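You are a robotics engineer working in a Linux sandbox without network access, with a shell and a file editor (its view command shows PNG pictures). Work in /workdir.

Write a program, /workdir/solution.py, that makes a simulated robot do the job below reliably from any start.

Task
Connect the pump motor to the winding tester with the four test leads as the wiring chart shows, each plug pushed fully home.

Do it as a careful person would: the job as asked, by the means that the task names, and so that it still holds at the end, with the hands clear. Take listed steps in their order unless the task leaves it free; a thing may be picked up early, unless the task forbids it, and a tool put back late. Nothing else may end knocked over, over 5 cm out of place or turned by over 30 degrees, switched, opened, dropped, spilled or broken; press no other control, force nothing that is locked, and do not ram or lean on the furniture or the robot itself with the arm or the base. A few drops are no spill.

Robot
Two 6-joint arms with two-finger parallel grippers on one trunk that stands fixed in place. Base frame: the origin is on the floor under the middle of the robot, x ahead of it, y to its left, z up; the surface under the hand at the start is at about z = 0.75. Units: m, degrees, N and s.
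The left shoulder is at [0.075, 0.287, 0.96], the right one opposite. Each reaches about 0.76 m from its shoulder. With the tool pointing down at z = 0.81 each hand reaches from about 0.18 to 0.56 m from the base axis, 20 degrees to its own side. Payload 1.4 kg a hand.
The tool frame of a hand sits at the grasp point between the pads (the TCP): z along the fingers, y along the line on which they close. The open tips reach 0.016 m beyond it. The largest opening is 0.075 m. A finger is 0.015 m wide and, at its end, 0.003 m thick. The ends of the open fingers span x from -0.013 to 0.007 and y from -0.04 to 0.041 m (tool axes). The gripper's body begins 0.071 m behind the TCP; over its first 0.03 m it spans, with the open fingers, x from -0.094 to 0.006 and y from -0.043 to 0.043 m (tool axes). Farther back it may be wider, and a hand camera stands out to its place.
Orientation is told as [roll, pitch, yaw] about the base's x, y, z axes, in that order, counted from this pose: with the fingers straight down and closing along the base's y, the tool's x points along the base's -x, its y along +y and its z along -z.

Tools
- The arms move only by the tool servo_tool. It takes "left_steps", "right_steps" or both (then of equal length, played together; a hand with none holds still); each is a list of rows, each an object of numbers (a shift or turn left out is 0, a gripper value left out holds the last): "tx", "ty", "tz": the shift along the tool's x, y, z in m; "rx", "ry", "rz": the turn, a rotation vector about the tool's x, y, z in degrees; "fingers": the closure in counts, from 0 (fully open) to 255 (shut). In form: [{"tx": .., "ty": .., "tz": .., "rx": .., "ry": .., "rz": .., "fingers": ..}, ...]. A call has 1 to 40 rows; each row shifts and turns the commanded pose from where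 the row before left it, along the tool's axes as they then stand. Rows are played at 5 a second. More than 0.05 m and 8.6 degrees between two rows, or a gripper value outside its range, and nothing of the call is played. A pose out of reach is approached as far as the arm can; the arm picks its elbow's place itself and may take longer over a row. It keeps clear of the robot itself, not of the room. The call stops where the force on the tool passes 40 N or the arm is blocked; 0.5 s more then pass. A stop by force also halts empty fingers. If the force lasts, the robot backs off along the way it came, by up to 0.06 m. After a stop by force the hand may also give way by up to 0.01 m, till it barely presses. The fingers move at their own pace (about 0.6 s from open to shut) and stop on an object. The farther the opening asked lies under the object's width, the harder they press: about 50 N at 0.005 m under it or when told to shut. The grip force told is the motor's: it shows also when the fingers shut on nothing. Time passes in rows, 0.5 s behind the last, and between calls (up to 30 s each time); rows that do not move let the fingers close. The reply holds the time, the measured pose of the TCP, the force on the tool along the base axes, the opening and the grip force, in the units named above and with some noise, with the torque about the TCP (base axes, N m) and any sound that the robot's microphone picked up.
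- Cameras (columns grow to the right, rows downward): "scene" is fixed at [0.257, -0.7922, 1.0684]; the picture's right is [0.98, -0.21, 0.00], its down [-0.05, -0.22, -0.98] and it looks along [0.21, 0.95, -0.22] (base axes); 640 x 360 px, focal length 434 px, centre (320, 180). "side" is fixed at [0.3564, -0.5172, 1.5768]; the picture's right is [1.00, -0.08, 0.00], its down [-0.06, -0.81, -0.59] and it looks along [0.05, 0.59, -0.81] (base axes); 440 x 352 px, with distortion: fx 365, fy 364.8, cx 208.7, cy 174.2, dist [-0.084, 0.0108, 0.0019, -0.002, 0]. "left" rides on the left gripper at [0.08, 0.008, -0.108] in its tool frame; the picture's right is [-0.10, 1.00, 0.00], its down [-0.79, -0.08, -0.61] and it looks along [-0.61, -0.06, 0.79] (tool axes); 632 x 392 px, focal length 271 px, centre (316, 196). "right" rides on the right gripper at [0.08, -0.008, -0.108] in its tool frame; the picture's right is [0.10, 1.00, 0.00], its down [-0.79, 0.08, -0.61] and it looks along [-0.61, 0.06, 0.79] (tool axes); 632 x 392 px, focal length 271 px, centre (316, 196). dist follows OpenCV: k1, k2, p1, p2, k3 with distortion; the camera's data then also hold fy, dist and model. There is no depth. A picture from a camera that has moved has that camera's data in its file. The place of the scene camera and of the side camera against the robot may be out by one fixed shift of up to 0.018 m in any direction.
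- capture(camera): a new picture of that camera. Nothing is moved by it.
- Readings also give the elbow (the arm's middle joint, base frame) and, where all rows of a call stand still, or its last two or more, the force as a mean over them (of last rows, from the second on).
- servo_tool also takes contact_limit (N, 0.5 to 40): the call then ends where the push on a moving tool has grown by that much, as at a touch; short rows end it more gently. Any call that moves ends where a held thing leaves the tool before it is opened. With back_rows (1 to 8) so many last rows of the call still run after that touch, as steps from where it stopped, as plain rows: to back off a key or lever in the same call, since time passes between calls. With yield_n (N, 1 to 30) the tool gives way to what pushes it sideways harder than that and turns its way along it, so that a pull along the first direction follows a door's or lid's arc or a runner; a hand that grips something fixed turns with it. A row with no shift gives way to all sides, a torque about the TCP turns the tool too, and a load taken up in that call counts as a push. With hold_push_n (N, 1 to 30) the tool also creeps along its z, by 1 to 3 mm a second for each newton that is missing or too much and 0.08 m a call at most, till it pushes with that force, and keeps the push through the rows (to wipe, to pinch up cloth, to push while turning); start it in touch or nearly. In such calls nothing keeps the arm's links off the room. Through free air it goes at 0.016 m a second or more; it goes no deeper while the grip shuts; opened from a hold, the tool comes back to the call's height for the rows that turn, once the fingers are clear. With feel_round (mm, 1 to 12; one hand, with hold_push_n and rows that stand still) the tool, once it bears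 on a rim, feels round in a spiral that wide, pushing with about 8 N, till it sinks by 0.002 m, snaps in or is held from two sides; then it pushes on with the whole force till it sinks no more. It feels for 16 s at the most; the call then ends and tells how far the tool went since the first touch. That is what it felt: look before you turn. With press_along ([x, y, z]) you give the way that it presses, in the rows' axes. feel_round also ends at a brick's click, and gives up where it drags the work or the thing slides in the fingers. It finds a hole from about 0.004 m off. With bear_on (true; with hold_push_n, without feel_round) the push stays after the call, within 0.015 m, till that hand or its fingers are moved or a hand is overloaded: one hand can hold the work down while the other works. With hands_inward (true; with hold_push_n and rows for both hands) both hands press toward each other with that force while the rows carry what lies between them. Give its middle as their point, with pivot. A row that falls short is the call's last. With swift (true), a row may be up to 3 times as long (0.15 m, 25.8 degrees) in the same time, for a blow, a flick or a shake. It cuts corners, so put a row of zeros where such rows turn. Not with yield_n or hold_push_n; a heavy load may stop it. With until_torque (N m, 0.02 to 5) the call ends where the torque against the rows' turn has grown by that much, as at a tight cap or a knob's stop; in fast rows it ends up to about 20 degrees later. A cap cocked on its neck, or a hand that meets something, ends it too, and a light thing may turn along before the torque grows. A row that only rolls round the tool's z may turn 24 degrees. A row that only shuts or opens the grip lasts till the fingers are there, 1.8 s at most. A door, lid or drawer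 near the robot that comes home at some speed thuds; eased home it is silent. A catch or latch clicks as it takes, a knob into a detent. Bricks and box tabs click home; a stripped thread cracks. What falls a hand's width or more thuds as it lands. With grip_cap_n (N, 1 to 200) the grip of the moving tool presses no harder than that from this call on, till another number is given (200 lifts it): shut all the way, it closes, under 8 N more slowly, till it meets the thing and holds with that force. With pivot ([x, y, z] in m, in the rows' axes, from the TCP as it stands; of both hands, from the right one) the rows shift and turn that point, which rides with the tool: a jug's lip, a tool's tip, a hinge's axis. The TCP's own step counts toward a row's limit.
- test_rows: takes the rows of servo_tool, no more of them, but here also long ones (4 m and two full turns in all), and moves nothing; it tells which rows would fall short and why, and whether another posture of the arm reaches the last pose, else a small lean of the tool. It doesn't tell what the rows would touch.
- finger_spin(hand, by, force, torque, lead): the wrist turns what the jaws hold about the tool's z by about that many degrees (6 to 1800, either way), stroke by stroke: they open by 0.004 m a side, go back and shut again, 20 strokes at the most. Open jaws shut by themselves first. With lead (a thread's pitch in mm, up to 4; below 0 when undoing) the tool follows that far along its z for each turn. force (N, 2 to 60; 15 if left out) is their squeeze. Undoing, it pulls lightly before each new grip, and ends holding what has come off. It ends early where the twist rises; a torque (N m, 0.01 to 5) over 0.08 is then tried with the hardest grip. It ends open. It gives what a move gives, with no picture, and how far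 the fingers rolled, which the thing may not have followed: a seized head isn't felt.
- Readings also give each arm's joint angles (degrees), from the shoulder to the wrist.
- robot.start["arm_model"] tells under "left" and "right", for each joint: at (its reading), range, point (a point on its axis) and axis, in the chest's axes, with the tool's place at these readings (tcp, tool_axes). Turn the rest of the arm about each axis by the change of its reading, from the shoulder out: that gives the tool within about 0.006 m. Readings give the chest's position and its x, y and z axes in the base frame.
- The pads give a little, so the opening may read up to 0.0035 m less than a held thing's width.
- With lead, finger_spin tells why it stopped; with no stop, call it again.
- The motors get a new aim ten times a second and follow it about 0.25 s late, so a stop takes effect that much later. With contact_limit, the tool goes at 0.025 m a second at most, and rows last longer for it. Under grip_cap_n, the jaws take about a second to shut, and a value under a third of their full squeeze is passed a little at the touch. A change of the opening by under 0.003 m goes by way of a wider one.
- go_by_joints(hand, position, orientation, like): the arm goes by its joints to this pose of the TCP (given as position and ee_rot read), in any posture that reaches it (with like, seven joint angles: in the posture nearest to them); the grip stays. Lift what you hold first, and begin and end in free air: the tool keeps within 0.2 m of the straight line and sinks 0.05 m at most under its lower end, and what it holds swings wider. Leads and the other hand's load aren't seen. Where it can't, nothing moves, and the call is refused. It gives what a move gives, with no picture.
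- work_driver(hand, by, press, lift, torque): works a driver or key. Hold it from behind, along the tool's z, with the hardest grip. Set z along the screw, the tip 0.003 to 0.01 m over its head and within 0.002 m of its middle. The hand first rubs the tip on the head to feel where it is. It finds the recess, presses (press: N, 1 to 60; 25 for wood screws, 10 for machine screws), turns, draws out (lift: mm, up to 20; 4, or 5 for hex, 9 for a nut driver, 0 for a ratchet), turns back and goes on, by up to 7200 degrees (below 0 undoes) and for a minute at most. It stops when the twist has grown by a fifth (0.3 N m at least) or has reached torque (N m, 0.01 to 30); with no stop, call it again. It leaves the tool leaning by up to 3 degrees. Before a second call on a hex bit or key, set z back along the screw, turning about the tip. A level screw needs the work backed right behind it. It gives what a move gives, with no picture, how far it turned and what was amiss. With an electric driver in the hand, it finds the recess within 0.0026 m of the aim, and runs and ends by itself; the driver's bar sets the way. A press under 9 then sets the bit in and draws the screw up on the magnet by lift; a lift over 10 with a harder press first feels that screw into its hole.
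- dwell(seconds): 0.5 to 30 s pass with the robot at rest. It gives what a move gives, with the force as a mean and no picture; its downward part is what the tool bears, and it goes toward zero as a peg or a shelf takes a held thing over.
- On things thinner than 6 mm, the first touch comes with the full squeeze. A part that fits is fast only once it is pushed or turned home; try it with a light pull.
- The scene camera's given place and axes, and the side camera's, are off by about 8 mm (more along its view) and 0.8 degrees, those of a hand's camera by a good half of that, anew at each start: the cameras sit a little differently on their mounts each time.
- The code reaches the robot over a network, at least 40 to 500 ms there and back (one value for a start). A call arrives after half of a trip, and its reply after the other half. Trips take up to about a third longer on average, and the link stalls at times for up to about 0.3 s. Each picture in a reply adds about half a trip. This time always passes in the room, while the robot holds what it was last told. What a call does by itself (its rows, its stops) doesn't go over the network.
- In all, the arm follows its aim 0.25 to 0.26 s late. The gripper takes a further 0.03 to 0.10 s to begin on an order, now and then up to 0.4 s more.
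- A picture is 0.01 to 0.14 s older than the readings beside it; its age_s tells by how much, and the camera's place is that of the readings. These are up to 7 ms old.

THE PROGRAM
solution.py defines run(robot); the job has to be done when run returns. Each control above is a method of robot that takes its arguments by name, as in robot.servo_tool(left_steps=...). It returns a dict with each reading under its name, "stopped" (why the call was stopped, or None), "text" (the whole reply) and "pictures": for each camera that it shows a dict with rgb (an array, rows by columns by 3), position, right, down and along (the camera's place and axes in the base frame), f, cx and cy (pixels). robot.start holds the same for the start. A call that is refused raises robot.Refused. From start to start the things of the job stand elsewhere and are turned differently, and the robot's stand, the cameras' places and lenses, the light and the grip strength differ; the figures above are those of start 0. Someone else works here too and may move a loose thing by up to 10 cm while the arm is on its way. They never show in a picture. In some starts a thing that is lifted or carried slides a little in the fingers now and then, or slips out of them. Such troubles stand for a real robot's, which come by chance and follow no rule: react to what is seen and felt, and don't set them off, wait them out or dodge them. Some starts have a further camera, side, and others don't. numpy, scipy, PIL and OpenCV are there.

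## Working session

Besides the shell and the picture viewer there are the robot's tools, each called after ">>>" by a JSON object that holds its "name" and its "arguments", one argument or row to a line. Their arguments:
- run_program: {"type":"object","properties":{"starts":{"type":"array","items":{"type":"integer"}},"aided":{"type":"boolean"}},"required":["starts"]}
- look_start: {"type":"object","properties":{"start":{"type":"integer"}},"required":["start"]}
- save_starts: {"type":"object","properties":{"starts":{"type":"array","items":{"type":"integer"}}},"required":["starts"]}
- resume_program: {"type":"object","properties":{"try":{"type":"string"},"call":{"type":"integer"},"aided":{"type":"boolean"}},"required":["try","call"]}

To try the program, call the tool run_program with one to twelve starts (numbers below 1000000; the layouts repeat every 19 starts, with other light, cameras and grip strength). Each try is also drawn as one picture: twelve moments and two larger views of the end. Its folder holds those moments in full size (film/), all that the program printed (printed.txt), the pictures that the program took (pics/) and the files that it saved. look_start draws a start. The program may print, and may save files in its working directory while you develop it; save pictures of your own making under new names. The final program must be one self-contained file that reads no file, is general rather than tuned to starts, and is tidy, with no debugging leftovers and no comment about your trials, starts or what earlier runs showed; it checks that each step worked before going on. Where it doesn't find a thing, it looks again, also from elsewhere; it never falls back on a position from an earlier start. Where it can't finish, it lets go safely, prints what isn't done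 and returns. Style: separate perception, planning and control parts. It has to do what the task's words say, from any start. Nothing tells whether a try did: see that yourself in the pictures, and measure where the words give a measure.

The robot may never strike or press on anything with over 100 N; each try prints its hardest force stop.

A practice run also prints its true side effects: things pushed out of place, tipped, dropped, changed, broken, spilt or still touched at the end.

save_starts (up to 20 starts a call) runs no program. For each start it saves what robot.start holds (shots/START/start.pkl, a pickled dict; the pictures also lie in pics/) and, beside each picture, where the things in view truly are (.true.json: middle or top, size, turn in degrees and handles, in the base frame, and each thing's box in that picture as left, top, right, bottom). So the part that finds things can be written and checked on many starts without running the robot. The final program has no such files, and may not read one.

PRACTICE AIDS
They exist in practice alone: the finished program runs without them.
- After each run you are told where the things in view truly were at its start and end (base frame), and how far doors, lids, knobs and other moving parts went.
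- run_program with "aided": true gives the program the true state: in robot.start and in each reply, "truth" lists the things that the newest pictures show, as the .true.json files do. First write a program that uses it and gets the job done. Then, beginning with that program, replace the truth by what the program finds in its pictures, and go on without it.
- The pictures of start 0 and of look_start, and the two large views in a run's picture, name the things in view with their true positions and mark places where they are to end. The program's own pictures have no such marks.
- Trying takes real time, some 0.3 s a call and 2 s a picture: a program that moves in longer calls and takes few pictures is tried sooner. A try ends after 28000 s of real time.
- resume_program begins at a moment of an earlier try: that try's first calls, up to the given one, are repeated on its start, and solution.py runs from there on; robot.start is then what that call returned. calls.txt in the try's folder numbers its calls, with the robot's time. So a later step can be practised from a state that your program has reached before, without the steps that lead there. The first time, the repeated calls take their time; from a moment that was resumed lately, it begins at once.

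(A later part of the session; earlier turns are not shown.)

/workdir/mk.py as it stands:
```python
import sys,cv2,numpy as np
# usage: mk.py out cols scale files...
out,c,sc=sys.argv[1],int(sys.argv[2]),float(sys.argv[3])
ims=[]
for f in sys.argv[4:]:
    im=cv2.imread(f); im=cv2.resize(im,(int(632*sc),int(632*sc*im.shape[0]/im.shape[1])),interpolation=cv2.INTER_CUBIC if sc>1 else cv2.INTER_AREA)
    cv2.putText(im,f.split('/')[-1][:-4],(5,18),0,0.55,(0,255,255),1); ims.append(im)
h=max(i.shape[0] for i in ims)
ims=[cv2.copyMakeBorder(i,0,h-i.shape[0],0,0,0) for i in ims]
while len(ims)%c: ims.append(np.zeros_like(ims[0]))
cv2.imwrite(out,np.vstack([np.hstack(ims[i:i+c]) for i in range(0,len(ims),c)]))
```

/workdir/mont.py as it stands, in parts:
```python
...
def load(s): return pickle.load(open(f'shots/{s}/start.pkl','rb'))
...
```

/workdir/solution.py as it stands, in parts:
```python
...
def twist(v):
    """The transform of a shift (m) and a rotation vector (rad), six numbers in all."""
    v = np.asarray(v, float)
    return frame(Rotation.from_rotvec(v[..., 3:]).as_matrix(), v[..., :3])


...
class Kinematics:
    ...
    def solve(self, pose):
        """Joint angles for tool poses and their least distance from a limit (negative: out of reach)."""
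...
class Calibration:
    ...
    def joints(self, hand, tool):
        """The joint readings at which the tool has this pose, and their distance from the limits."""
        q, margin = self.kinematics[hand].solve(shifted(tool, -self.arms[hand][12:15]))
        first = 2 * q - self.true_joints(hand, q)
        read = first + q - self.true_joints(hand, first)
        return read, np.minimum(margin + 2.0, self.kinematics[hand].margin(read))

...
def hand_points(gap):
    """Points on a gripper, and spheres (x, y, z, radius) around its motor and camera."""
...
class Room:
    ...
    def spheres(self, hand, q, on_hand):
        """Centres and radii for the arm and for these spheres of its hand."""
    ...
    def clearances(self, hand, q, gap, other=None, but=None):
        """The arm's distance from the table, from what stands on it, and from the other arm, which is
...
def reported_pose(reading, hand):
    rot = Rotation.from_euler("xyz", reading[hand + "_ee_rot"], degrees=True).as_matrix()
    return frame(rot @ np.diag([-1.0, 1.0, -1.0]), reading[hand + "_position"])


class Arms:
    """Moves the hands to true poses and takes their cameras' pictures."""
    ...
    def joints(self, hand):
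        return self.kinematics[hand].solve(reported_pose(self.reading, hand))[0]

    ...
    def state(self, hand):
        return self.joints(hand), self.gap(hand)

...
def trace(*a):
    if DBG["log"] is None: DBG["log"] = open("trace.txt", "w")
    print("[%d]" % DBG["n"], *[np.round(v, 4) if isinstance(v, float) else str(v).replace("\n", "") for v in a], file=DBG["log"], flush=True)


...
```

```bash
cd /workdir && cat parts/job.py parts/debug.py e3.py lab.py fake.py
```

```text
class Job:
    def __init__(self, robot):
        self.arms = Arms(robot)
        self.calibration, self.room = self.arms.calibration, self.arms.room
        self.panels = {name: Panel(name) for name in SOCKETS}

    def rest(self, hand):
        return frame(hand_rotation(180, 0), [0.29, 0.34 * SIDE[hand], 1.0])

    def overview(self, hand):
        return frame(hand_rotation(180, -4), [0.32, 0.13 * SIDE[hand], 0.97])

    def sight_plates(self, hand, picture, names, search=False):
        """Measures the plates in a picture for the calibration; returns what was found."""
        found = {}
        for name in names:
            guess = self.calibration.device(name) if name in self.calibration.places else None
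            if guess is None:
                guess = frame(np.eye(3), [0.55, 0.0, TABLE + PLATE_HEIGHT[name]])
                guess, score = self.panels[name].search(picture, guess, (0.12, 0.42), range(-24, 25, 4))
            elif search:
                guess, score = self.panels[name].search(picture, guess, (0.04, 0.04), range(-8, 9, 4))
            else:
                score = 1.0
            result = self.panels[name].align(picture, guess) if score > 0.42 else None
            trace("plate", hand, name, score, result and result[2])
            if result and result[2] > 0.86:
                self.calibration.add_plate(hand, self.arms.joints(hand), name, *result[:2])
                found[name] = result[:2]
        return found

    def survey(self):
        pictures = {hand: [] for hand in HANDS}
        for toward, tilt, x, y, z in ((180, -8, 0.42, 0.14, 1.0), (125, 0, 0.43, 0.14, 0.94), (235, 0, 0.40, 0.16, 0.95),
                                      (180, -35, 0.46, 0.15, 0.93), (180, -4, 0.32, 0.13, 0.97)):
            self.arms.travel({hand: frame(hand_rotation(180 + (toward - 180) * SIDE[hand], tilt), [x, y * SIDE[hand], z])
                              for hand in HANDS}, gap=FULL_GAP)
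            for hand in HANDS:
                pictures[hand].append(self.arms.look(hand))
                self.sight_plates(hand, pictures[hand][-1], SOCKETS, search=True)
                self.calibration.fit()
        for hand in HANDS:
            tips = find_fingertips(pictures[hand], self.calibration.mounts[hand])
            if tips:
                self.calibration.add_tips(hand, *tips)
        self.calibration.fit()
        trace("survey", self.calibration.places, self.calibration.arms)

    def find_loose(self):
        self.arms.travel({hand: self.overview(hand) for hand in HANDS}, gap=FULL_GAP)
        found = []
        for hand in HANDS:
            picture = self.arms.look(hand)
            found += [(score, colour, plug) for colour in WIRING
                      for plug, score in find_plugs(picture, colour, (0.2, -0.5), (0.6, 0.5))]
        loose = {colour: [] for colour in WIRING}
        for score, colour, plug in sorted(found, key=lambda f: -f[0]):
            if all(np.linalg.norm(plug_middle(plug) - plug_middle(known)) > 0.014 for known in loose[colour]):
                loose[colour].append(plug)
                trace("loose", colour, plug[:3, 3], azimuth(plug[:3, 2]), score)
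        return loose

    def find_again(self, hand, colour, plug):
        picture = self.arms.look(hand)
        place = plug_middle(plug)
        found = [f for f, _ in find_plugs(picture, colour, place - 0.06, place + 0.06)]
        if not found:
            raise Setback("the plug is not where it was")
        return min(found, key=lambda f: np.linalg.norm(plug_middle(f) - place))

    def pick(self, hand, colour, plug, grasps):
        """Grips a lying plug and lifts it; returns its pose in the tool's frame."""
        arms = self.arms

        def choose():
            cost, tools, in_hand = grasps(self.room, hand, plug)
            index = best(cost)
            if index is None:
                raise Setback("the plug cannot be gripped")
            return tools[index], in_hand[index]

        arms.travel({OTHER[hand]: self.rest(OTHER[hand])})
        for _ in range(3):
            tool, _ = choose()
            arms.travel({hand: shifted(tool, 0.035 * Z)}, gap=PICK_GAP)
            plug = self.find_again(hand, colour, plug)
            before, (tool, in_hand) = tool, choose()
            trace("hover", plug[:3, 3], azimuth(plug[:3, 2]), (tool - before)[:3, 3])
            if np.abs(tool - before)[:3, 3].max() < 0.015 and np.abs(tool - before).max() < 0.2:
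                break
        arms.settle(hand, shifted(tool, 0.016 * Z), 0.0012)
        touched = not arms.line(hand, shifted(tool, -0.009 * Z), 0.004, contact_limit=4)
        at = arms.tool(hand)
        trace("touch", touched, (at - tool)[:3, 3])
        if touched and abs(at[2, 3] - tool[2, 3]) < 0.006:
            corners = finger_sections(PICK_GAP)[:, :2].reshape(-1, 3)
            self.calibration.add_touch(hand, arms.joints(hand), corners[apply(at, corners)[:, 2].argmin()])
        arms.line(hand, shifted(at, 0.001 * Z))
        gap = arms.grip(hand, 0.0)
        picture = arms.look(hand)
        plug, fits = fit_plug([picture], colour, arms.tool(hand) @ in_hand, [0.001, 0.0015, 0.005, 0.03, 0.03, 0.1])
        trace("gripped", gap, untwist(inverse(arms.tool(hand) @ in_hand) @ plug), fits)
        in_hand = inverse(arms.tool(hand)) @ plug
        if not 0.011 < gap < 0.0165:
            arms.grip(hand, PICK_GAP)
            arms.line(hand, shifted(arms.tool(hand), 0.05 * Z))
            raise Setback("the grip is not on the plug")
        arms.line(hand, shifted(arms.tool(hand), 0.05 * Z))
        return in_hand

    def anchored(self, hand, device):
        """A picture whose camera is placed by the plate in it."""
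        picture = self.arms.look(hand)
        found = self.sight_plates(hand, picture, [device])
        if found:
            in_camera, information = found[device]
            expected = inverse(picture.pose) @ self.calibration.device(device)
            prior = np.diag(1 / np.array([0.002, 0.002, 0.002, 0.008, 0.008, 0.008]) ** 2)
            change = np.linalg.solve(information + prior, information @ untwist(inverse(expected) @ in_camera))
            picture.pose = self.calibration.device(device) @ inverse(expected @ twist(change))
            trace("anchor", hand, change)
        return picture

    def insert(self, hand, colour, device, in_hand):
        arms, watcher = self.arms, OTHER[hand]
        cost, toward = plan_insertion(self.room, hand, in_hand, colour, device)
        socket = self.room.socket(colour, device)
        home = upright(in_hand, socket, toward)
        arms.travel({hand: standoff(home)}, step=0.025)
        self.anchored(hand, device)
        self.calibration.fit()
        socket = self.room.socket(colour, device)
        arms.settle(hand, shifted(upright(in_hand, socket, toward), (PIN + HOVER) * Z), 0.002)
        watch = plan_watch(self.room, watcher, socket, toward, arms.state(hand))
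        if watch is not None:
            arms.travel({watcher: watch})
        for attempt in range(2):
            pictures = [self.anchored(hand, device), self.anchored(watcher, device)]
            tool = pictures[0].pose @ inverse(self.calibration.mount(hand))
            plug, fits = fit_plug(pictures, colour, tool @ in_hand, [0.0015, 0.004, 0.004, 0.12, 0.03, 0.1])
            trace("held", untwist(inverse(tool @ in_hand) @ plug), fits, "tip", apply(plug, PIN * Z) - socket, plug[:3, 2])
            overlay(pictures, plug)
            in_hand = inverse(tool) @ plug
            goal = shifted(upright(in_hand, socket, toward), (PIN + 0.003) * Z) @ inverse(tool) @ arms.tool(hand)
            arms.settle(hand, goal, 0.0004)
        start = arms.tool(hand)
        arms.play({hand: [{"tx": 0.0}] * 3}, hold_push_n=20, feel_round=4, press_along=[float(v) for v in -start[2, :3]])
        trace("pushed", (arms.tool(hand) - start)[:3, 3])
        pictures = [self.anchored(hand, device), self.anchored(watcher, device)]
        plug, fits = fit_plug(pictures, colour, arms.tool(hand) @ in_hand, [0.0015, 0.004, 0.004, 0.12, 0.03, 0.1])
        trace("seated", plug[:3, 3] - socket, plug[:3, 2], fits)
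        overlay(pictures, plug)
        arms.grip(hand, 0.026)
        arms.line(hand, shifted(arms.tool(hand), -0.03 * heading(toward)))
        arms.line(hand, standoff(standoff(home)))
        self.room.plugged.add((colour, device))
        arms.travel({watcher: self.rest(watcher)})

    def carry(self, hand, in_hand, plug):
        """Lays the held plug down in this pose."""
        arms = self.arms
        tool = plug @ inverse(in_hand)
        arms.travel({hand: shifted(tool, 0.04 * Z)}, step=0.025)
        arms.line(hand, shifted(tool, 0.012 * Z))
        arms.line(hand, shifted(tool, -0.008 * Z), 0.004, contact_limit=4)
        arms.line(hand, shifted(arms.tool(hand), 0.001 * Z))
        arms.grip(hand, 0.026)
        arms.line(hand, shifted(arms.tool(hand), 0.05 * Z))


import pickle, time
np.set_printoptions(precision=4, suppress=True, linewidth=220)
DBG = {"n": 0, "log": None, "calls": [], "img": 0}


def trace(*a):
    if DBG["log"] is None: DBG["log"] = open("trace.txt", "w")
    print("[%d]" % DBG["n"], *[np.round(v, 4) if isinstance(v, float) else str(v).replace("\n", "") for v in a], file=DBG["log"], flush=True)


def overlay(pictures, plug):
    ims = []
    for p in pictures:
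        c = np.clip(p.project(plug_middle(plug)), [80, 80], p.size - 80).astype(int)
        im = p.rgb.copy(); im[~p.free] = im[~p.free] * 0.85 + [25, 0, 25]
        im = cv2.resize(im[c[1] - 80:c[1] + 80, c[0] - 80:c[0] + 80], None, fx=3, fy=3, interpolation=cv2.INTER_CUBIC)
        for hull in PLUG_HULLS[:2] + [prism(0.002, 8, PIN, 0)]:
            uv = (p.project(apply(plug, hull)) - c + 80) * 3 + 1
            cv2.polylines(im, [cv2.convexHull(np.int32(uv * 8))], True, (255, 0, 255), 1, cv2.LINE_8, 3)
        ims.append(im)
    DBG["img"] += 1
    cv2.imwrite("ov_%03d.png" % DBG["n"], np.clip(np.hstack(ims)[..., ::-1], 0, 255).astype(np.uint8))


class Spy:
    def __init__(s, robot):
        s.robot = robot; s.start = robot.start; s.Refused = getattr(robot, "Refused", Exception)
        DBG["calls"].append(("start", {}, {k: v for k, v in robot.start.items()}))

    def __getattr__(s, name):
        def call(**k):
            r = getattr(s.robot, name)(**k); DBG["n"] += 1
            DBG["calls"].append((name, k, {a: ({c: {x: y for x, y in p.items() if x != "rgb"} for c, p in v.items()} if a == "pictures" else v) for a, v in r.items()}))
            if name == "servo_tool":
                hs = [h for h in HANDS if h + "_steps" in k]
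                extra = [l for l in r["text"].split("\n") if not l.startswith(("left", "right", "chest", "clock"))]
                trace("  servo", hs, len(k[hs[0] + "_steps"]), {a: b for a, b in k.items() if "steps" not in a} or "", "t", r["clock"], [(r[h + "_position"], r[h + "_wrist_force"], r[h + "_finger_gap"]) for h in hs], r["stopped"] or "", extra or "")
            elif "truth" in r:
                now = {(t["name"][0], tuple(t["centre"]), t["yaw"], t["tilt"]) for t in r["truth"] if t["name"].endswith("plug")}
                trace("  capture", k["camera"], sorted(now - DBG.setdefault("seen", set()))); DBG["seen"] |= now
            else:
                trace("  " + name, k)
            return r
        return call

    def save(s):
        pickle.dump(DBG["calls"], open("calls.pkl", "wb"))


def run(robot):
    robot = Spy(robot)
    try:
        job = Job(robot); job.survey()
        for colour, device in (("yellow", "motor"), ("yellow", "tester"), ("red", "motor"), ("red", "tester"), ("green", "tester"), ("blue", "tester")):
            try:
                loose = job.find_loose()
                options = []
                for plug in loose[colour]:
                    for hand in HANDS:
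                        cost, tools, in_hand = direct_grasps(job.room, hand, plug)
                        i = best(cost)
                        if i is not None:
                            c2 = plan_insertion(job.room, hand, in_hand[i], colour, device)
                            trace("option", colour, device, hand, plug[:3, 3], cost[i], c2)
                            options.append((cost[i] + c2[0], hand, plug))
                options = [o for o in options if np.isfinite(o[0])]
                if not options: continue
                _, hand, plug = min(options, key=lambda o: o[0])
                in_hand = job.pick(hand, colour, plug, direct_grasps)
                job.insert(hand, colour, device, in_hand)
                robot.capture(camera="scene")
            except Setback as e:
                trace("SETBACK", e)
                break
    finally:
        robot.save()
import os; os.environ['OMP_NUM_THREADS']='1'; os.environ['OPENBLAS_NUM_THREADS']='1'
import pickle,glob,time,sys
for _p in 'geo facts ink picture panel plugs calib'.split():
    if os.path.exists(f'/workdir/parts/{_p}.py'): exec(compile(open(f'/workdir/parts/{_p}.py').read(),f'/workdir/parts/{_p}.py','exec'))
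np.set_printoptions(precision=4,suppress=True,linewidth=200)
def read_pose(r,h):
    return frame(Rotation.from_euler('xyz',r[h+'_ee_rot'],degrees=True).as_matrix()@np.diag([-1.,1,-1]),r[h+'_position'])
def grid(x0,x1,y0,y1,res,z=0):
    x,y=np.meshgrid(np.arange(x1-res/2,x0,-res),np.arange(y1-res/2,y0,-res),indexing='ij')
    return np.stack([x,y,np.full_like(x,z)],-1)
def tile(ims,c):
    ims=list(ims)
    while len(ims)%c: ims.append(np.zeros_like(ims[0]))
    return np.vstack([np.hstack(ims[i:i+c]) for i in range(0,len(ims),c)])
def show(im,name='a'): cv2.imwrite(f'/workdir/viz/{name}.png',np.clip(im[...,::-1] if im.ndim==3 else im,0,255).astype(np.uint8))
def calibrated(run):
    L=pickle.load(open(f'/workdir/runs/{run}/log.pkl','rb')); st=L[0][2]
    kin={h:Kinematics(st['arm_model'][h],np.array(st['chest position']),SIDE[h]) for h in HANDS}
    cal=Calibration(kin,{h:inverse(read_pose(st,h))@camera_pose(st['pictures'][h]) for h in HANDS})
    pics=[]
    for tag,c,last,r in L[1:]:
        p=Picture(r['pictures'][c],camera_pose(r['pictures'][c])); p.h=c; p.q=kin[c].solve(read_pose(last,c))[0]; p.truth=r.get('truth'); p.last=last; pics.append(p)
    for h in HANDS:
        t=find_fingertips([p for p in pics if p.h==h],cal.mount(h)); cal.add_tips(h,*t)
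    for o in pickle.load(open('/workdir/obs.pkl','rb')):
        if o[0]==run and o[8]>0.88: cal.add_plate(o[2],pics[o[1]].q,o[3],o[6],o[7])
    for i in range(3): t0=time.time(); cal.fit()
    cal.dt=time.time()-t0
    for p in pics:
        p.tool=cal.tool(p.h,p.q); p.pose=p.tool@cal.mount(p.h); p.cover([apply(p.tool,x) for x in hand_hulls(0.075)],3)
    return cal,pics
RUNS=['006_start0','006_start22','006_start26','006_start33']
import os; os.environ['OMP_NUM_THREADS']='1'; os.environ['OPENBLAS_NUM_THREADS']='1'
import pickle,sys,numpy as np,time
import solution as S
from lab import calibrated,find_plugs
cal,pics=calibrated('006_start0'); room=S.Room(cal)
for h in S.HANDS:
    for toward, tilt, x, y, z in ((180, -8, 0.42, 0.14, 1.0), (125, 0, 0.43, 0.14, 0.94), (235, 0, 0.40, 0.16, 0.95),(180, -35, 0.46, 0.15, 0.93), (180, -4, 0.32, 0.13, 0.97),(180,0,0.29,0.34,1.0)):
        T=S.frame(S.hand_rotation(180 + (toward - 180) * S.SIDE[h], tilt), [x, y * S.SIDE[h], z]); q,m=cal.joints(h,T); print(h,q.round(),m.round(),np.round(room.clearances(h,q,0.075,(q,0.075)),3),np.abs(cal.tool(h,q)-T).max().round(5))
plug=S.lying_plug([0.417,0.08,S.LYING],270)
t=time.time(); cost,tools,ih=S.direct_grasps(room,'left',plug); i=S.best(cost); print(cost[i],tools[i],ih[i],time.time()-t)
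for c in S.WIRING:
  for d in S.SOCKETS:
    for h in S.HANDS:
        t=time.time(); k,tw=S.plan_insertion(room,h,ih[i],c,d); o=''
        if np.isfinite(k):
            home=S.upright(ih[i],room.socket(c,d),tw); q=cal.joints(h,S.shifted(home,0.02*S.Z))[0]
            w=S.plan_watch(room,S.OTHER[h],room.socket(c,d),tw,(q,0.0135)); 
            if w is not None: e=(w@cal.mount(S.OTHER[h]))[:3,3]-room.socket(c,d); o=(np.linalg.norm(e).round(2),S.azimuth(e).round(),w[:3,3].round(2),cal.joints(S.OTHER[h],w)[0].round())
            r=room.route(h,cal.joints(h,S.shifted(tools[i],0.05*S.Z))[0],cal.joints(h,S.standoff(home))[0],0.0135,None); o=(o,r and len(r))
        print(c,d,h,room.socket(c,d).round(2),np.round(k,2),tw.round(),o,round(time.time()-t,2))
```

```bash
cd /workdir && cut -c1-330 runs/007_start26/trace.txt | tail -32; ls runs/007_start26 runs/007_start26/pics
```

```text
[16]   capture left []
[17]   capture right []
[17] loose red [0.3096 0.0404 0.7568] -88.3689 1.6
[17] loose blue [ 0.3578 -0.1121  0.7568] 101.0635 1.6
[17] loose blue [ 0.3148 -0.1202  0.7567] 100.7721 1.5965
[17] loose red [0.3534 0.0422 0.7568] -88.4673 1.5751
[17] loose green [0.4305 0.0411 0.7566] 113.8169 1.5686
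[17] loose yellow [0.4276 0.1442 0.7566] -94.8484 1.5608
[17] loose green [0.4707 0.0592 0.7565] 112.7685 1.5535
[17] loose yellow [0.384  0.1478 0.7567] -95.4375 1.5361
[17] loose blue [ 0.3277 -0.1728  0.7572] -70.5793 0.6006
[17] option yellow motor left [0.4276 0.1442 0.7566] 0.0625 (np.float64(0.0), np.float64(-0.3380917285486666))
[17] option yellow motor left [0.384  0.1478 0.7567] 0.0625 (np.float64(0.0), np.float64(-0.3380917285486666))
[18]   servo ['right'] 7  t 20.5 [([0.2984, -0.3367, 0.9993], [1.3, -0.5, 0.5], 0.075)]  
[19]   servo ['left'] 12  t 23.7 [([0.4365, 0.169, 0.7973], [-1.5, 0.1, 1.2], 0.0304)]  
[20]   capture left []
[20] hover [0.4268 0.1417 0.7569] -95.6296 [-0.0005 -0.0025  0.    ]
[21]   servo ['left'] 2  t 25.0 [([0.4323, 0.1644, 0.7774], [0.6, 0.1, 0.2], 0.0304)]  
[22]   servo ['left'] 1  t 25.8 [([0.4329, 0.166, 0.7763], [0.2, -0.4, 0.2], 0.0304)]  
[23]   servo ['left'] 7 {'contact_limit': 4} t 27.6 [([0.4316, 0.1645, 0.7644], [1.4, 0.1, 0.4], 0.0304)] stopped in row 6 (left hand): the force on the tool changed by as much as was asked; the commanded pose now lies on the row's line, as far along as the tool got ["stopped in row 6 (left hand): the force on the tool changed b
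[23] touch True [-0.0017 -0.001   0.0033]
[24]   servo ['left'] 1  t 28.4 [([0.4321, 0.1643, 0.7648], [0.6, -0.2, -0.9], 0.0304)]  
[25]   servo ['left'] 1  t 29.5 [([0.4324, 0.1649, 0.7648], [1.0, 0.8, 0.4], 0.0139)]  
[26]   capture left [('y', (0.433, 0.156, 0.757), 175.0, 90)]
[26] gripped 0.0139 [-0.0002  0.0006  0.0006  0.0191  0.0081  0.0162] [[0.9821 0.9972]]
[27]   servo ['left'] 3  t 30.9 [([0.4333, 0.1641, 0.8146], [2.1, 0.5, -1.9], 0.0139)]  
[28]   servo ['left'] 22  t 36.6 [([0.4898, 0.1374, 0.8663], [-1.7, 2.2, 0.2], 0.0139)]  
[29]   capture left [('y', (0.377, 0.16, 0.756), 156.0, 90), ('y', (0.501, 0.14, 0.853), 91.0, 1)]
[29] plate left motor 1.0 0.7394
[30]   servo ['left'] 3  t 38.6 [([0.5436, 0.1383, 0.8486], [-2.6, 1.0, 0.7], 0.0139)]  
[31]   servo ['right'] 17  t 42.9 [([0.539, 0.0501, 0.8663], [0.9, -0.2, 2.1], 0.075)] stopped in row 17 (right hand): the force on the tool passed its limit at 40 N (the readings are from after the stop); the commanded pose is now the measured one ['stops so far: 1, the hardest at 40 N', 'stopped in row 17 (right hand): the for
[31] SETBACK the hand was stopped on its way
runs/007_start26:
calls.pkl
calls.txt
film
film.png
pics
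printed.txt
solution.py
trace.txt

runs/007_start26/pics:
000_left.json
000_left.png
000_right.json
000_right.png
000_scene.json
000_scene.png
000_side.json
000_side.png
002_left.json
002_left.png
003_right.json
003_right.png
005_left.json
005_left.png
007_right.json
007_right.png
009_left.json
009_left.png
010_right.json
010_right.png
013_left.json
013_left.png
014_right.json
014_right.png
017_left.json
017_left.png
018_right.json
018_right.png
019_left.json
019_left.png
020_right.json
020_right.png
024_left.json
024_left.png
031_left.json
031_left.png
035_left.json
035_left.png
```

View /workdir/runs/007_start26/film.png

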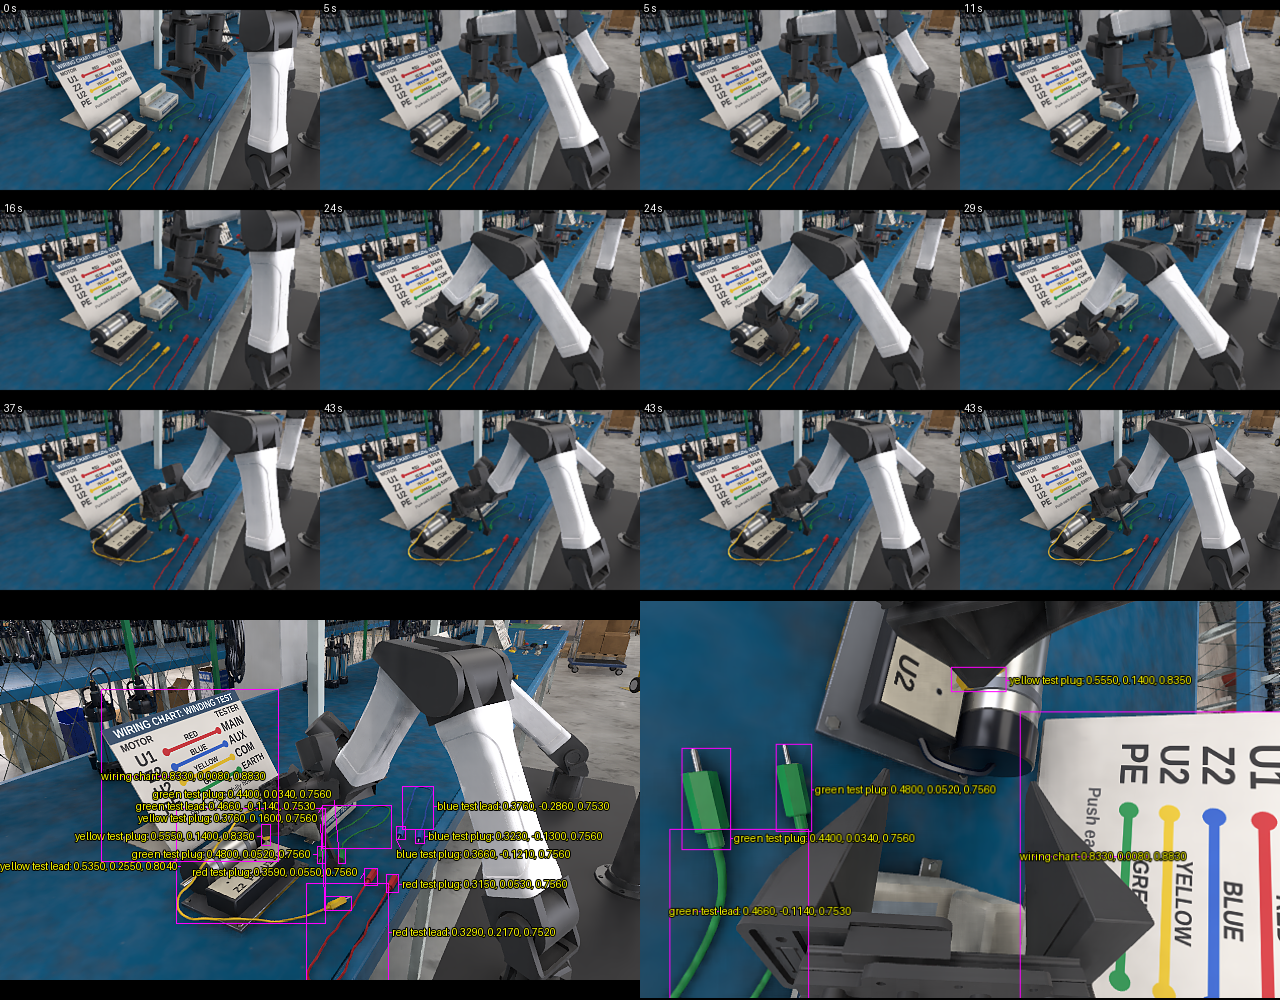

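```bash
cd /workdir && cat runs/007_start26/printed.txt | head -20; tail -5 runs/007_start26/calls.txt | cut -c1-400; python - <<'E'
import pickle,numpy as np
C=pickle.load(open('runs/007_start26/calls.pkl','rb'))
print(C[-1][2]['text'])
for t in C[0][2]['truth']:
    if 'plug' not in t['name'] and 'lead' not in t['name']: print(t)
for k in range(19):
    st=pickle.load(open(f'shots/{k}/start.pkl','rb'))
    import json,glob
    for f in glob.glob(f'shots/{k}/pics/*scene*.true.json')+glob.glob(f'shots/{k}/*scene*.true.json'):
        d=json.load(open(f)); d=d if isinstance(d,list) else d.get('things',d)
        print(k,[(t['name'][:6],t.get('centre'),t.get('size'),t.get('yaw')) for t in d if 'chart' in t['name'] or 'motor' in t['name']])
E
```

```text
27 30.9 s servo_tool
28 36.6 s servo_tool
29 36.7 s capture
30 38.6 s servo_tool
31 42.9 s servo_tool
clock: 42.9
left_position: [0.5436, 0.1383, 0.8489]
left_ee_rot: [0.0, -62.4, 1.5]
left_wrist_force: [0.0, -0.3, 0.0]
left_moment: [0.01, 0.0, -0.01]
left_finger_gap: 0.0139
left_finger_force: 51.5
left_joint angles: [24.8, 31.1, 0.0, 119.4, -30.2, 113.2, 12.9]
left_elbow: [0.2019, 0.2339, 1.186]
right_position: [0.539, 0.0501, 0.8663]
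right_ee_rot: [46.1, 34.2, -50.0]
right_wrist_force: [0.9, -0.2, 2.1]
right_moment: [-0.28, 0.05, -0.01]
right_finger_gap: 0.075
right_finger_force: 0.1
right_joint angles: [23.4, 51.6, 0.0, 84.4, -1.3, 54.6, 103.4]
right_elbow: [0.268, -0.2101, 1.1241]
right joints allow a turn about the tool's z of: [10.0, -220.0]
chest position: [0.0001, -0.0001, 0.9601]
chest axes: [[1.0, 0.0, 0.0], [0.0, 1.0, 0.0], [0.0, 0.0, 1.0]]
stops so far: 1, the hardest at 40 N
stopped in row 17 (right hand): the force on the tool passed its limit at 40 N (the readings are from after the stop); the commanded pose is now the measured one
0 []
1 []
2 []
3 []
4 []
5 []
6 []
7 []
8 []
9 []
10 []
11 []
12 []
13 []
14 []
15 []
16 []
17 []
18 []
```

```bash
cd /workdir && ls runs/007_start26/film; python mk.py viz/a.png 2 1.0 $(ls runs/007_start26/film/* | tail -4)
```

```text
00_0s.png
01_5s.png
02_5s.png
03_11s.png
04_16s.png
05_24s.png
06_24s.png
07_29s.png
08_37s.png
09_43s.png
10_43s.png
11_43s.png
```

```bash
cd /workdir && ls shots/0 shots/0/pics | head -30; python - <<'E'
import json,glob,pickle
for k in range(19):
    fs=glob.glob(f'shots/{k}/**/*.true.json',recursive=True)
    seen={}
    for f in fs:
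        d=json.load(open(f))
        if isinstance(d,dict): d=[v for v in d.values() if isinstance(v,list)][0]
        for t in d:
            if 'chart' in t['name'] or 'motor' in t['name'] or 'tester' in t['name']: seen[t['name']]={a:b for a,b in t.items() if a in('centre','top','size','yaw')}
    print(k,seen)
C=pickle.load(open('runs/007_start26/calls.pkl','rb'))
print(C[-1][1])
E
```

```text
shots/0:
pics
start.pkl

shots/0/pics:
000_left.json
000_left.png
000_left.true.json
000_right.json
000_right.png
000_right.true.json
000_scene.json
000_scene.png
000_scene.true.json
000_side.json
000_side.png
000_side.true.json
0 {}
1 {}
2 {}
3 {}
4 {}
5 {}
6 {}
7 {}
8 {}
9 {}
10 {}
11 {}
12 {}
13 {}
14 {}
15 {}
16 {}
17 {}
18 {}
{'right_steps': [{'tx': -0.027229150110475775, 'ty': 0.015170059040751582, 'tz': 0.012425114379776558, 'rx': -1.8312833371238244, 'ry': -2.7835989722743957, 'rz': 4.802753138815188}, {'tx': -0.024505654687631273, 'ty': 0.018624445099941905, 'tz': 0.01387712018293985, 'rx': -2.2320114839162795, 'ry': -2.4755364599038026, 'rz': 4.716438899742023}, {'tx': -0.021219690004835978, 'ty': 0.02146777646379336, 'tz': 0.01521522306496692, 'rx': -2.5838440880789864, 'ry': -2.110415081145309, 'rz': 4.636677593535673}, {'tx': -0.017505659395083084, 'ty': 0.023616247807970184, 'tz': 0.01642694484616236, 'rx': -2.8787222419177536, 'ry': -1.6962669348384676, 'rz': 4.563493703226074}, {'tx': -0.013508613141574144, 'ty': 0.025015590675265334, 'tz': 0.017502134088514865, 'rx': -3.1099627563760928, 'ry': -1.2422337661729979, 'rz': 4.496870149511439}, {'tx': -0.009377755750251238, 'ty': 0.025641832705040307, 'tz': 0.01843304602348106, 'rx': -3.2724022610318424, 'ry': -0.7583243652236161, 'rz': 4.436749072472025}, {'tx': -0.005260121671970541, 'ty': 0.025500646260013693, 'tz':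 0.019214379428852624, 'rx': -3.3624978848923583, 'ry': -0.2551555203595594, 'rz': 4.383032882843825}, {'tx': -0.0012947204890715325, 'ty': 0.02462539688259957, 'tz': 0.019843272196930495, 'rx': -3.378383226939625, 'ry': 0.2563156749992861, 'rz': 4.335585574996229}, {'tx': 0.002392588164821685, 'ty': 0.02307406452258698, 'tz': 0.02031925793277478, 'rx': -3.319879719814036, 'ry': 0.7650604304412625, 'rz': 4.2942342920234795}, {'tx': 0.005693282891228002, 'ty': 0.02092526027493402, 'tz': 0.02064418639479393, 'rx': -3.1884648182913407, 'ry': 1.2602403629868364, 'rz': 4.2587711316857675}, {'tx': 0.008519286971285567, 'ty': 0.01827359612816848, 'tz': 0.020822110941211447, 'rx': -2.9871996633115834, 'ry': 1.7314562177866795, 'rz': 4.228955180337549}, {'tx': 0.010804914698565093, 'ty': 0.015224683630688074, 'tz': 0.02085914638092501, 'rx': -2.720619945000525, 'ry': 2.1689770592050346, 'rz': 4.204514760465229}, {'tx': 0.012507646723179056, 'ty': 0.011890039160130983, 'tz': 0.020763300756615477, 'rx': -2.394594584059756, 'ry': 2.5639446813567917, 'rz': 4.185149876035757}, {'tx': 0.01360778753345429, 'ty': 0.008382159376607246, 'tz': 0.02054428462608504, 'rx': -2.016157547635369, 'ry': 2.908549003368099, 'rz': 4.170534838541141}, {'tx': 0.014107115203195915, 'ty': 0.004810002132429658, 'tz': 0.020213301372020265, 'rx': -1.5933185992586396, 'ry': 3.1961713098315983, 'rz': 4.160321055418382}, {'tx': 0.014026680519650711, 'ty': 0.0012750680649484814, 'tz': 0.01978282197976572, 'rx': -1.1348590473144846, 'ry': 3.42149332789436, 'rz': 4.154139961442544}, {'tx': 0.013403947327799981, 'ty': -0.002131770619434703, 'tz': 0.019266347596893718, 'rx': -0.6501186058783335, 'ry': 3.5805712566397743, 'rz': 4.151606072733278}]}
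```

View /workdir/viz/a.png

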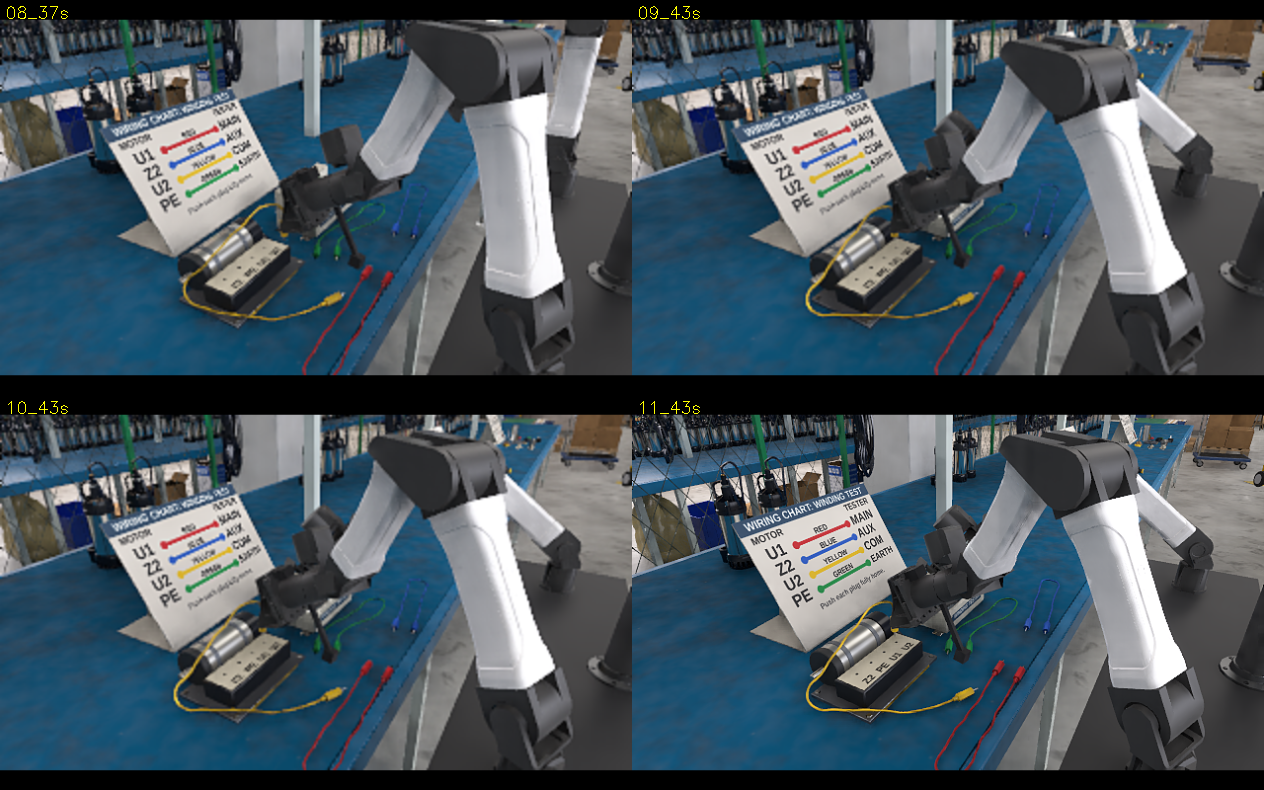

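```bash
cd /workdir && grep survey runs/007_start26/trace.txt | cut -c1-900; cat shots/7/pics/000_scene.true.json | head -c 1500; echo; python - <<'E'
import pickle,numpy as np,re
import solution as S
from solution import *
C=pickle.load(open('runs/007_start26/calls.pkl','rb')); st=C[0][2]
class R: start=st
A=Arms(R); 
line=[l for l in open('runs/007_start26/trace.txt') if 'survey' in l][0]
d=eval('['+line.split('survey ')[1].replace('} {','},{').replace('array','np.array')+']')
A.calibration.places,A.calibration.arms=d
A.reading=C[-2][2] if C[-2][0]=='servo_tool' else C[-3][2]
T=reported_pose(A.reading,'right')
for r in C[-1][1]['right_steps']:
    T=T@twist(np.array([r[k] for k in('tx','ty','tz','rx','ry','rz')])*np.r_[1,1,1,[np.pi/180]*3])
    q=A.kinematics['right'].solve(T)[0]
    print(T[:3,3].round(3),q.round(),np.round(A.room.clearances('right',q,0.075,A.state('left')),3))
A.reading=C[-1][2]; q=A.joints('right'); print('stop',q.round(1),np.round(A.room.clearances('right',q,0.075,A.state('left')),3))
c,r=A.room.spheres('right',q,hand_points(0.075))
for i in np.argsort(c[:,2]-r)[:8]: print(c[i].round(3),r[i])
print(np.c_[c,r][:9].round(3)); print(np.c_[c,r][-23:].round(3))
print(A.kinematics['right'].low,A.kinematics['right'].high)
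E
```

```text
[15] survey {'motor': array([ 0.5471,  0.1969,  0.7978, -0.0059]), 'tester': array([ 0.5544, -0.1026,  0.8039, -0.0062])} {'left': array([-0.1075, -0.3419,  0.5327, -0.3369, -1.5421, -1.0328,  0.    ,  1.6943,  0.4532,  4.9861, 11.1219,  5.0115,  0.0002,  0.0007,  0.007 ,  0.0028, -0.0041,  0.005 ,  0.0064, -0.0056, -0.003 ]), 'right': array([ 0.3826, -0.6677,  0.2712,  0.2928,  1.6051,  2.7198,  0.    ,  1.2944,  1.7509,  5.6862, 11.5938,  4.9979, -0.0002, -0.0007,  0.0058,  0.0018, -0.0075, -0.0001, -0.009 , -0.0107,  0.001 ])}
{"time_s": 0.0, "things": [{"name": "red test lead", "centre": [0.329, 0.217, 0.752], "corners": [[0.306, 0.332, 0.752], [0.313, 0.084, 0.756], [0.357, 0.086, 0.756], [0.339, 0.332, 0.752]], "top_z": 0.756, "box": [346, 259, 384, 359]}, {"name": "red test plug", "centre": [0.315, 0.052, 0.756], "size": [0.015, 0.013, 0.048], "yaw": -177.0, "tilt": 90, "foot_top_z": [0.75, 0.763], "box": [377, 247, 385, 262]}, {"name": "red test plug", "centre": [0.359, 0.055, 0.756], "size": [0.015, 0.013, 0.048], "yaw": -177.0, "tilt": 90, "foot_top_z": [0.75, 0.763], "box": [354, 245, 362, 261]}, {"name": "blue test lead", "centre": [0.376, -0.286, 0.753], "corners": [[0.329, -0.161, 0.756], [0.383, -0.401, 0.752], [0.416, -0.397, 0.752], [0.372, -0.153, 0.756]], "top_z": 0.756, "box": [352, 176, 380, 208]}, {"name": "blue test plug", "centre": [0.323, -0.13, 0.756], "size": [0.015, 0.013, 0.048], "yaw": 11.0, "tilt": 90, "foot_top_z": [0.75, 0.763], "box": [377, 208, 385, 220]}, {"name": "blue test plug", "centre": [0.366, -0.121, 0.756], "size": [0.015, 0.013, 0.048], "yaw": 11.0, "tilt": 90, "foot_top_z": [0.75, 0.763], "box": [359, 208, 366, 220]}, {"name": "yellow test lead", "centre": [0.425, 0.322, 0.753], "corners": [[0.392, 0.192, 0.756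], [0.436, 0.188, 0.756], [0.45, 0.439, 0.752], [0.421, 0.441, 0.752]], "top_z": 0.756, "box": [262, 284, 331, 360]}, {"name": "yellow test plug", "centre": [0.39, 0.16, 0.756], "size": [0.015, 0.013, 0.048], "yaw": 175.0, "tilt": 90, "foot_top_z": [
[ 0.325 -0.321  0.987] [-6.  5. 97. 74. 87. -3.] [0.224 0.117 0.347]
[ 0.351 -0.302  0.976] [-4.  8. 96. 70. 85.  4.] [0.21  0.116 0.333]
[ 0.376 -0.283  0.965] [-2. 11. 95. 65. 83. 10.] [0.197 0.116 0.313]
[ 0.4   -0.262  0.955] [-0. 14. 95. 60. 81. 17.] [0.183 0.115 0.294]
[ 0.423 -0.239  0.945] [ 2. 17. 94. 55. 79. 24.] [0.171 0.114 0.276]
[ 0.444 -0.216  0.935] [ 4. 20. 93. 51. 77. 31.] [0.159 0.113 0.251]
[ 0.464 -0.191  0.927] [ 5. 23. 92. 46. 74. 37.] [0.147 0.098 0.227]
[ 0.481 -0.166  0.919] [ 7. 26. 91. 41. 72. 44.] [0.137 0.083 0.204]
[ 0.497 -0.141  0.911] [ 9. 29. 90. 36. 70. 51.] [0.127 0.07  0.182]
[ 0.51  -0.115  0.904] [11. 32. 90. 31. 68. 58.] [0.118 0.059 0.162]
[ 0.521 -0.089  0.897] [13. 35. 89. 27. 66. 65.] [0.11  0.049 0.143]
[ 0.529 -0.063  0.891] [15. 38. 88. 22. 64. 71.] [0.102 0.042 0.125]
[ 0.535 -0.037  0.885] [17. 41. 87. 17. 62. 78.] [0.095 0.037 0.108]
[ 0.539 -0.012  0.879] [18. 44. 86. 12. 60. 85.] [0.089 0.034 0.09 ]
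[0.54  0.012 0.873] [20. 47. 85.  8. 58. 92.] [0.083 0.03  0.073]
[0.539 0.036 0.867] [22. 50. 84.  3. 56. 98.] [0.076 0.023 0.059]
[0.536 0.058 0.86 ] [ 24.  53.  84.  -2.  54. 105.] [0.062 0.008 0.044]
stop [ 23.4  51.6  84.5  -1.4  54.6 103.5] [0.069 0.015 0.049]
[ 0.511 -0.073  0.819] 0.0
[ 0.519 -0.072  0.825] 0.0
[ 0.502 -0.035  0.826] 0.0
[0.512 0.043 0.827] 0.0
[ 0.507 -0.009  0.828] 0.0
[0.512 0.03  0.828] 0.0
[0.512 0.013 0.829] 0.0
[0.516 0.043 0.829] 0.0
[[ 0.126 -0.272  1.007  0.05 ]
 [ 0.173 -0.251  1.048  0.05 ]
 [ 0.22  -0.23   1.089  0.05 ]
 [ 0.268 -0.209  1.13   0.05 ]
 [ 0.316 -0.188  1.095  0.05 ]
 [ 0.364 -0.167  1.061  0.05 ]
 [ 0.412 -0.145  1.026  0.05 ]
 [ 0.461 -0.124  0.992  0.05 ]
 [ 0.534 -0.092  0.966  0.04 ]]
[[ 0.51  -0.093  0.842  0.   ]
 [ 0.519 -0.072  0.825  0.   ]
 [ 0.552 -0.088  0.87   0.   ]
 [ 0.56  -0.067  0.852  0.   ]
 [ 0.593 -0.082  0.897  0.   ]
 [ 0.602 -0.061  0.88   0.   ]
 [ 0.486 -0.059  0.871  0.   ]
 [ 0.495 -0.038  0.854  0.   ]
 [ 0.527 -0.054  0.899  0.   ]
 [ 0.536 -0.033  0.881  0.   ]
 [ 0.569 -0.048  0.927  0.   ]
 [ 0.578 -0.027  0.909  0.   ]
 [ 0.462 -0.025  0.901  0.   ]
 [ 0.471 -0.004  0.883  0.   ]
 [ 0.503 -0.02   0.928  0.   ]
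 [ 0.512  0.001  0.911  0.   ]
 [ 0.545 -0.014  0.956  0.   ]
 [ 0.553  0.007  0.938  0.   ]
 [ 0.522 -0.069  0.91   0.036]
 [ 0.508 -0.103  0.938  0.045]
 [ 0.461  0.02   0.984  0.022]
 [ 0.476  0.     0.964  0.012]
 [ 0.491 -0.02   0.947  0.012]]
[-148.  -88.    2.  -88.    2. -118.] [173. 118. 175.  88. 178. 118.]
```

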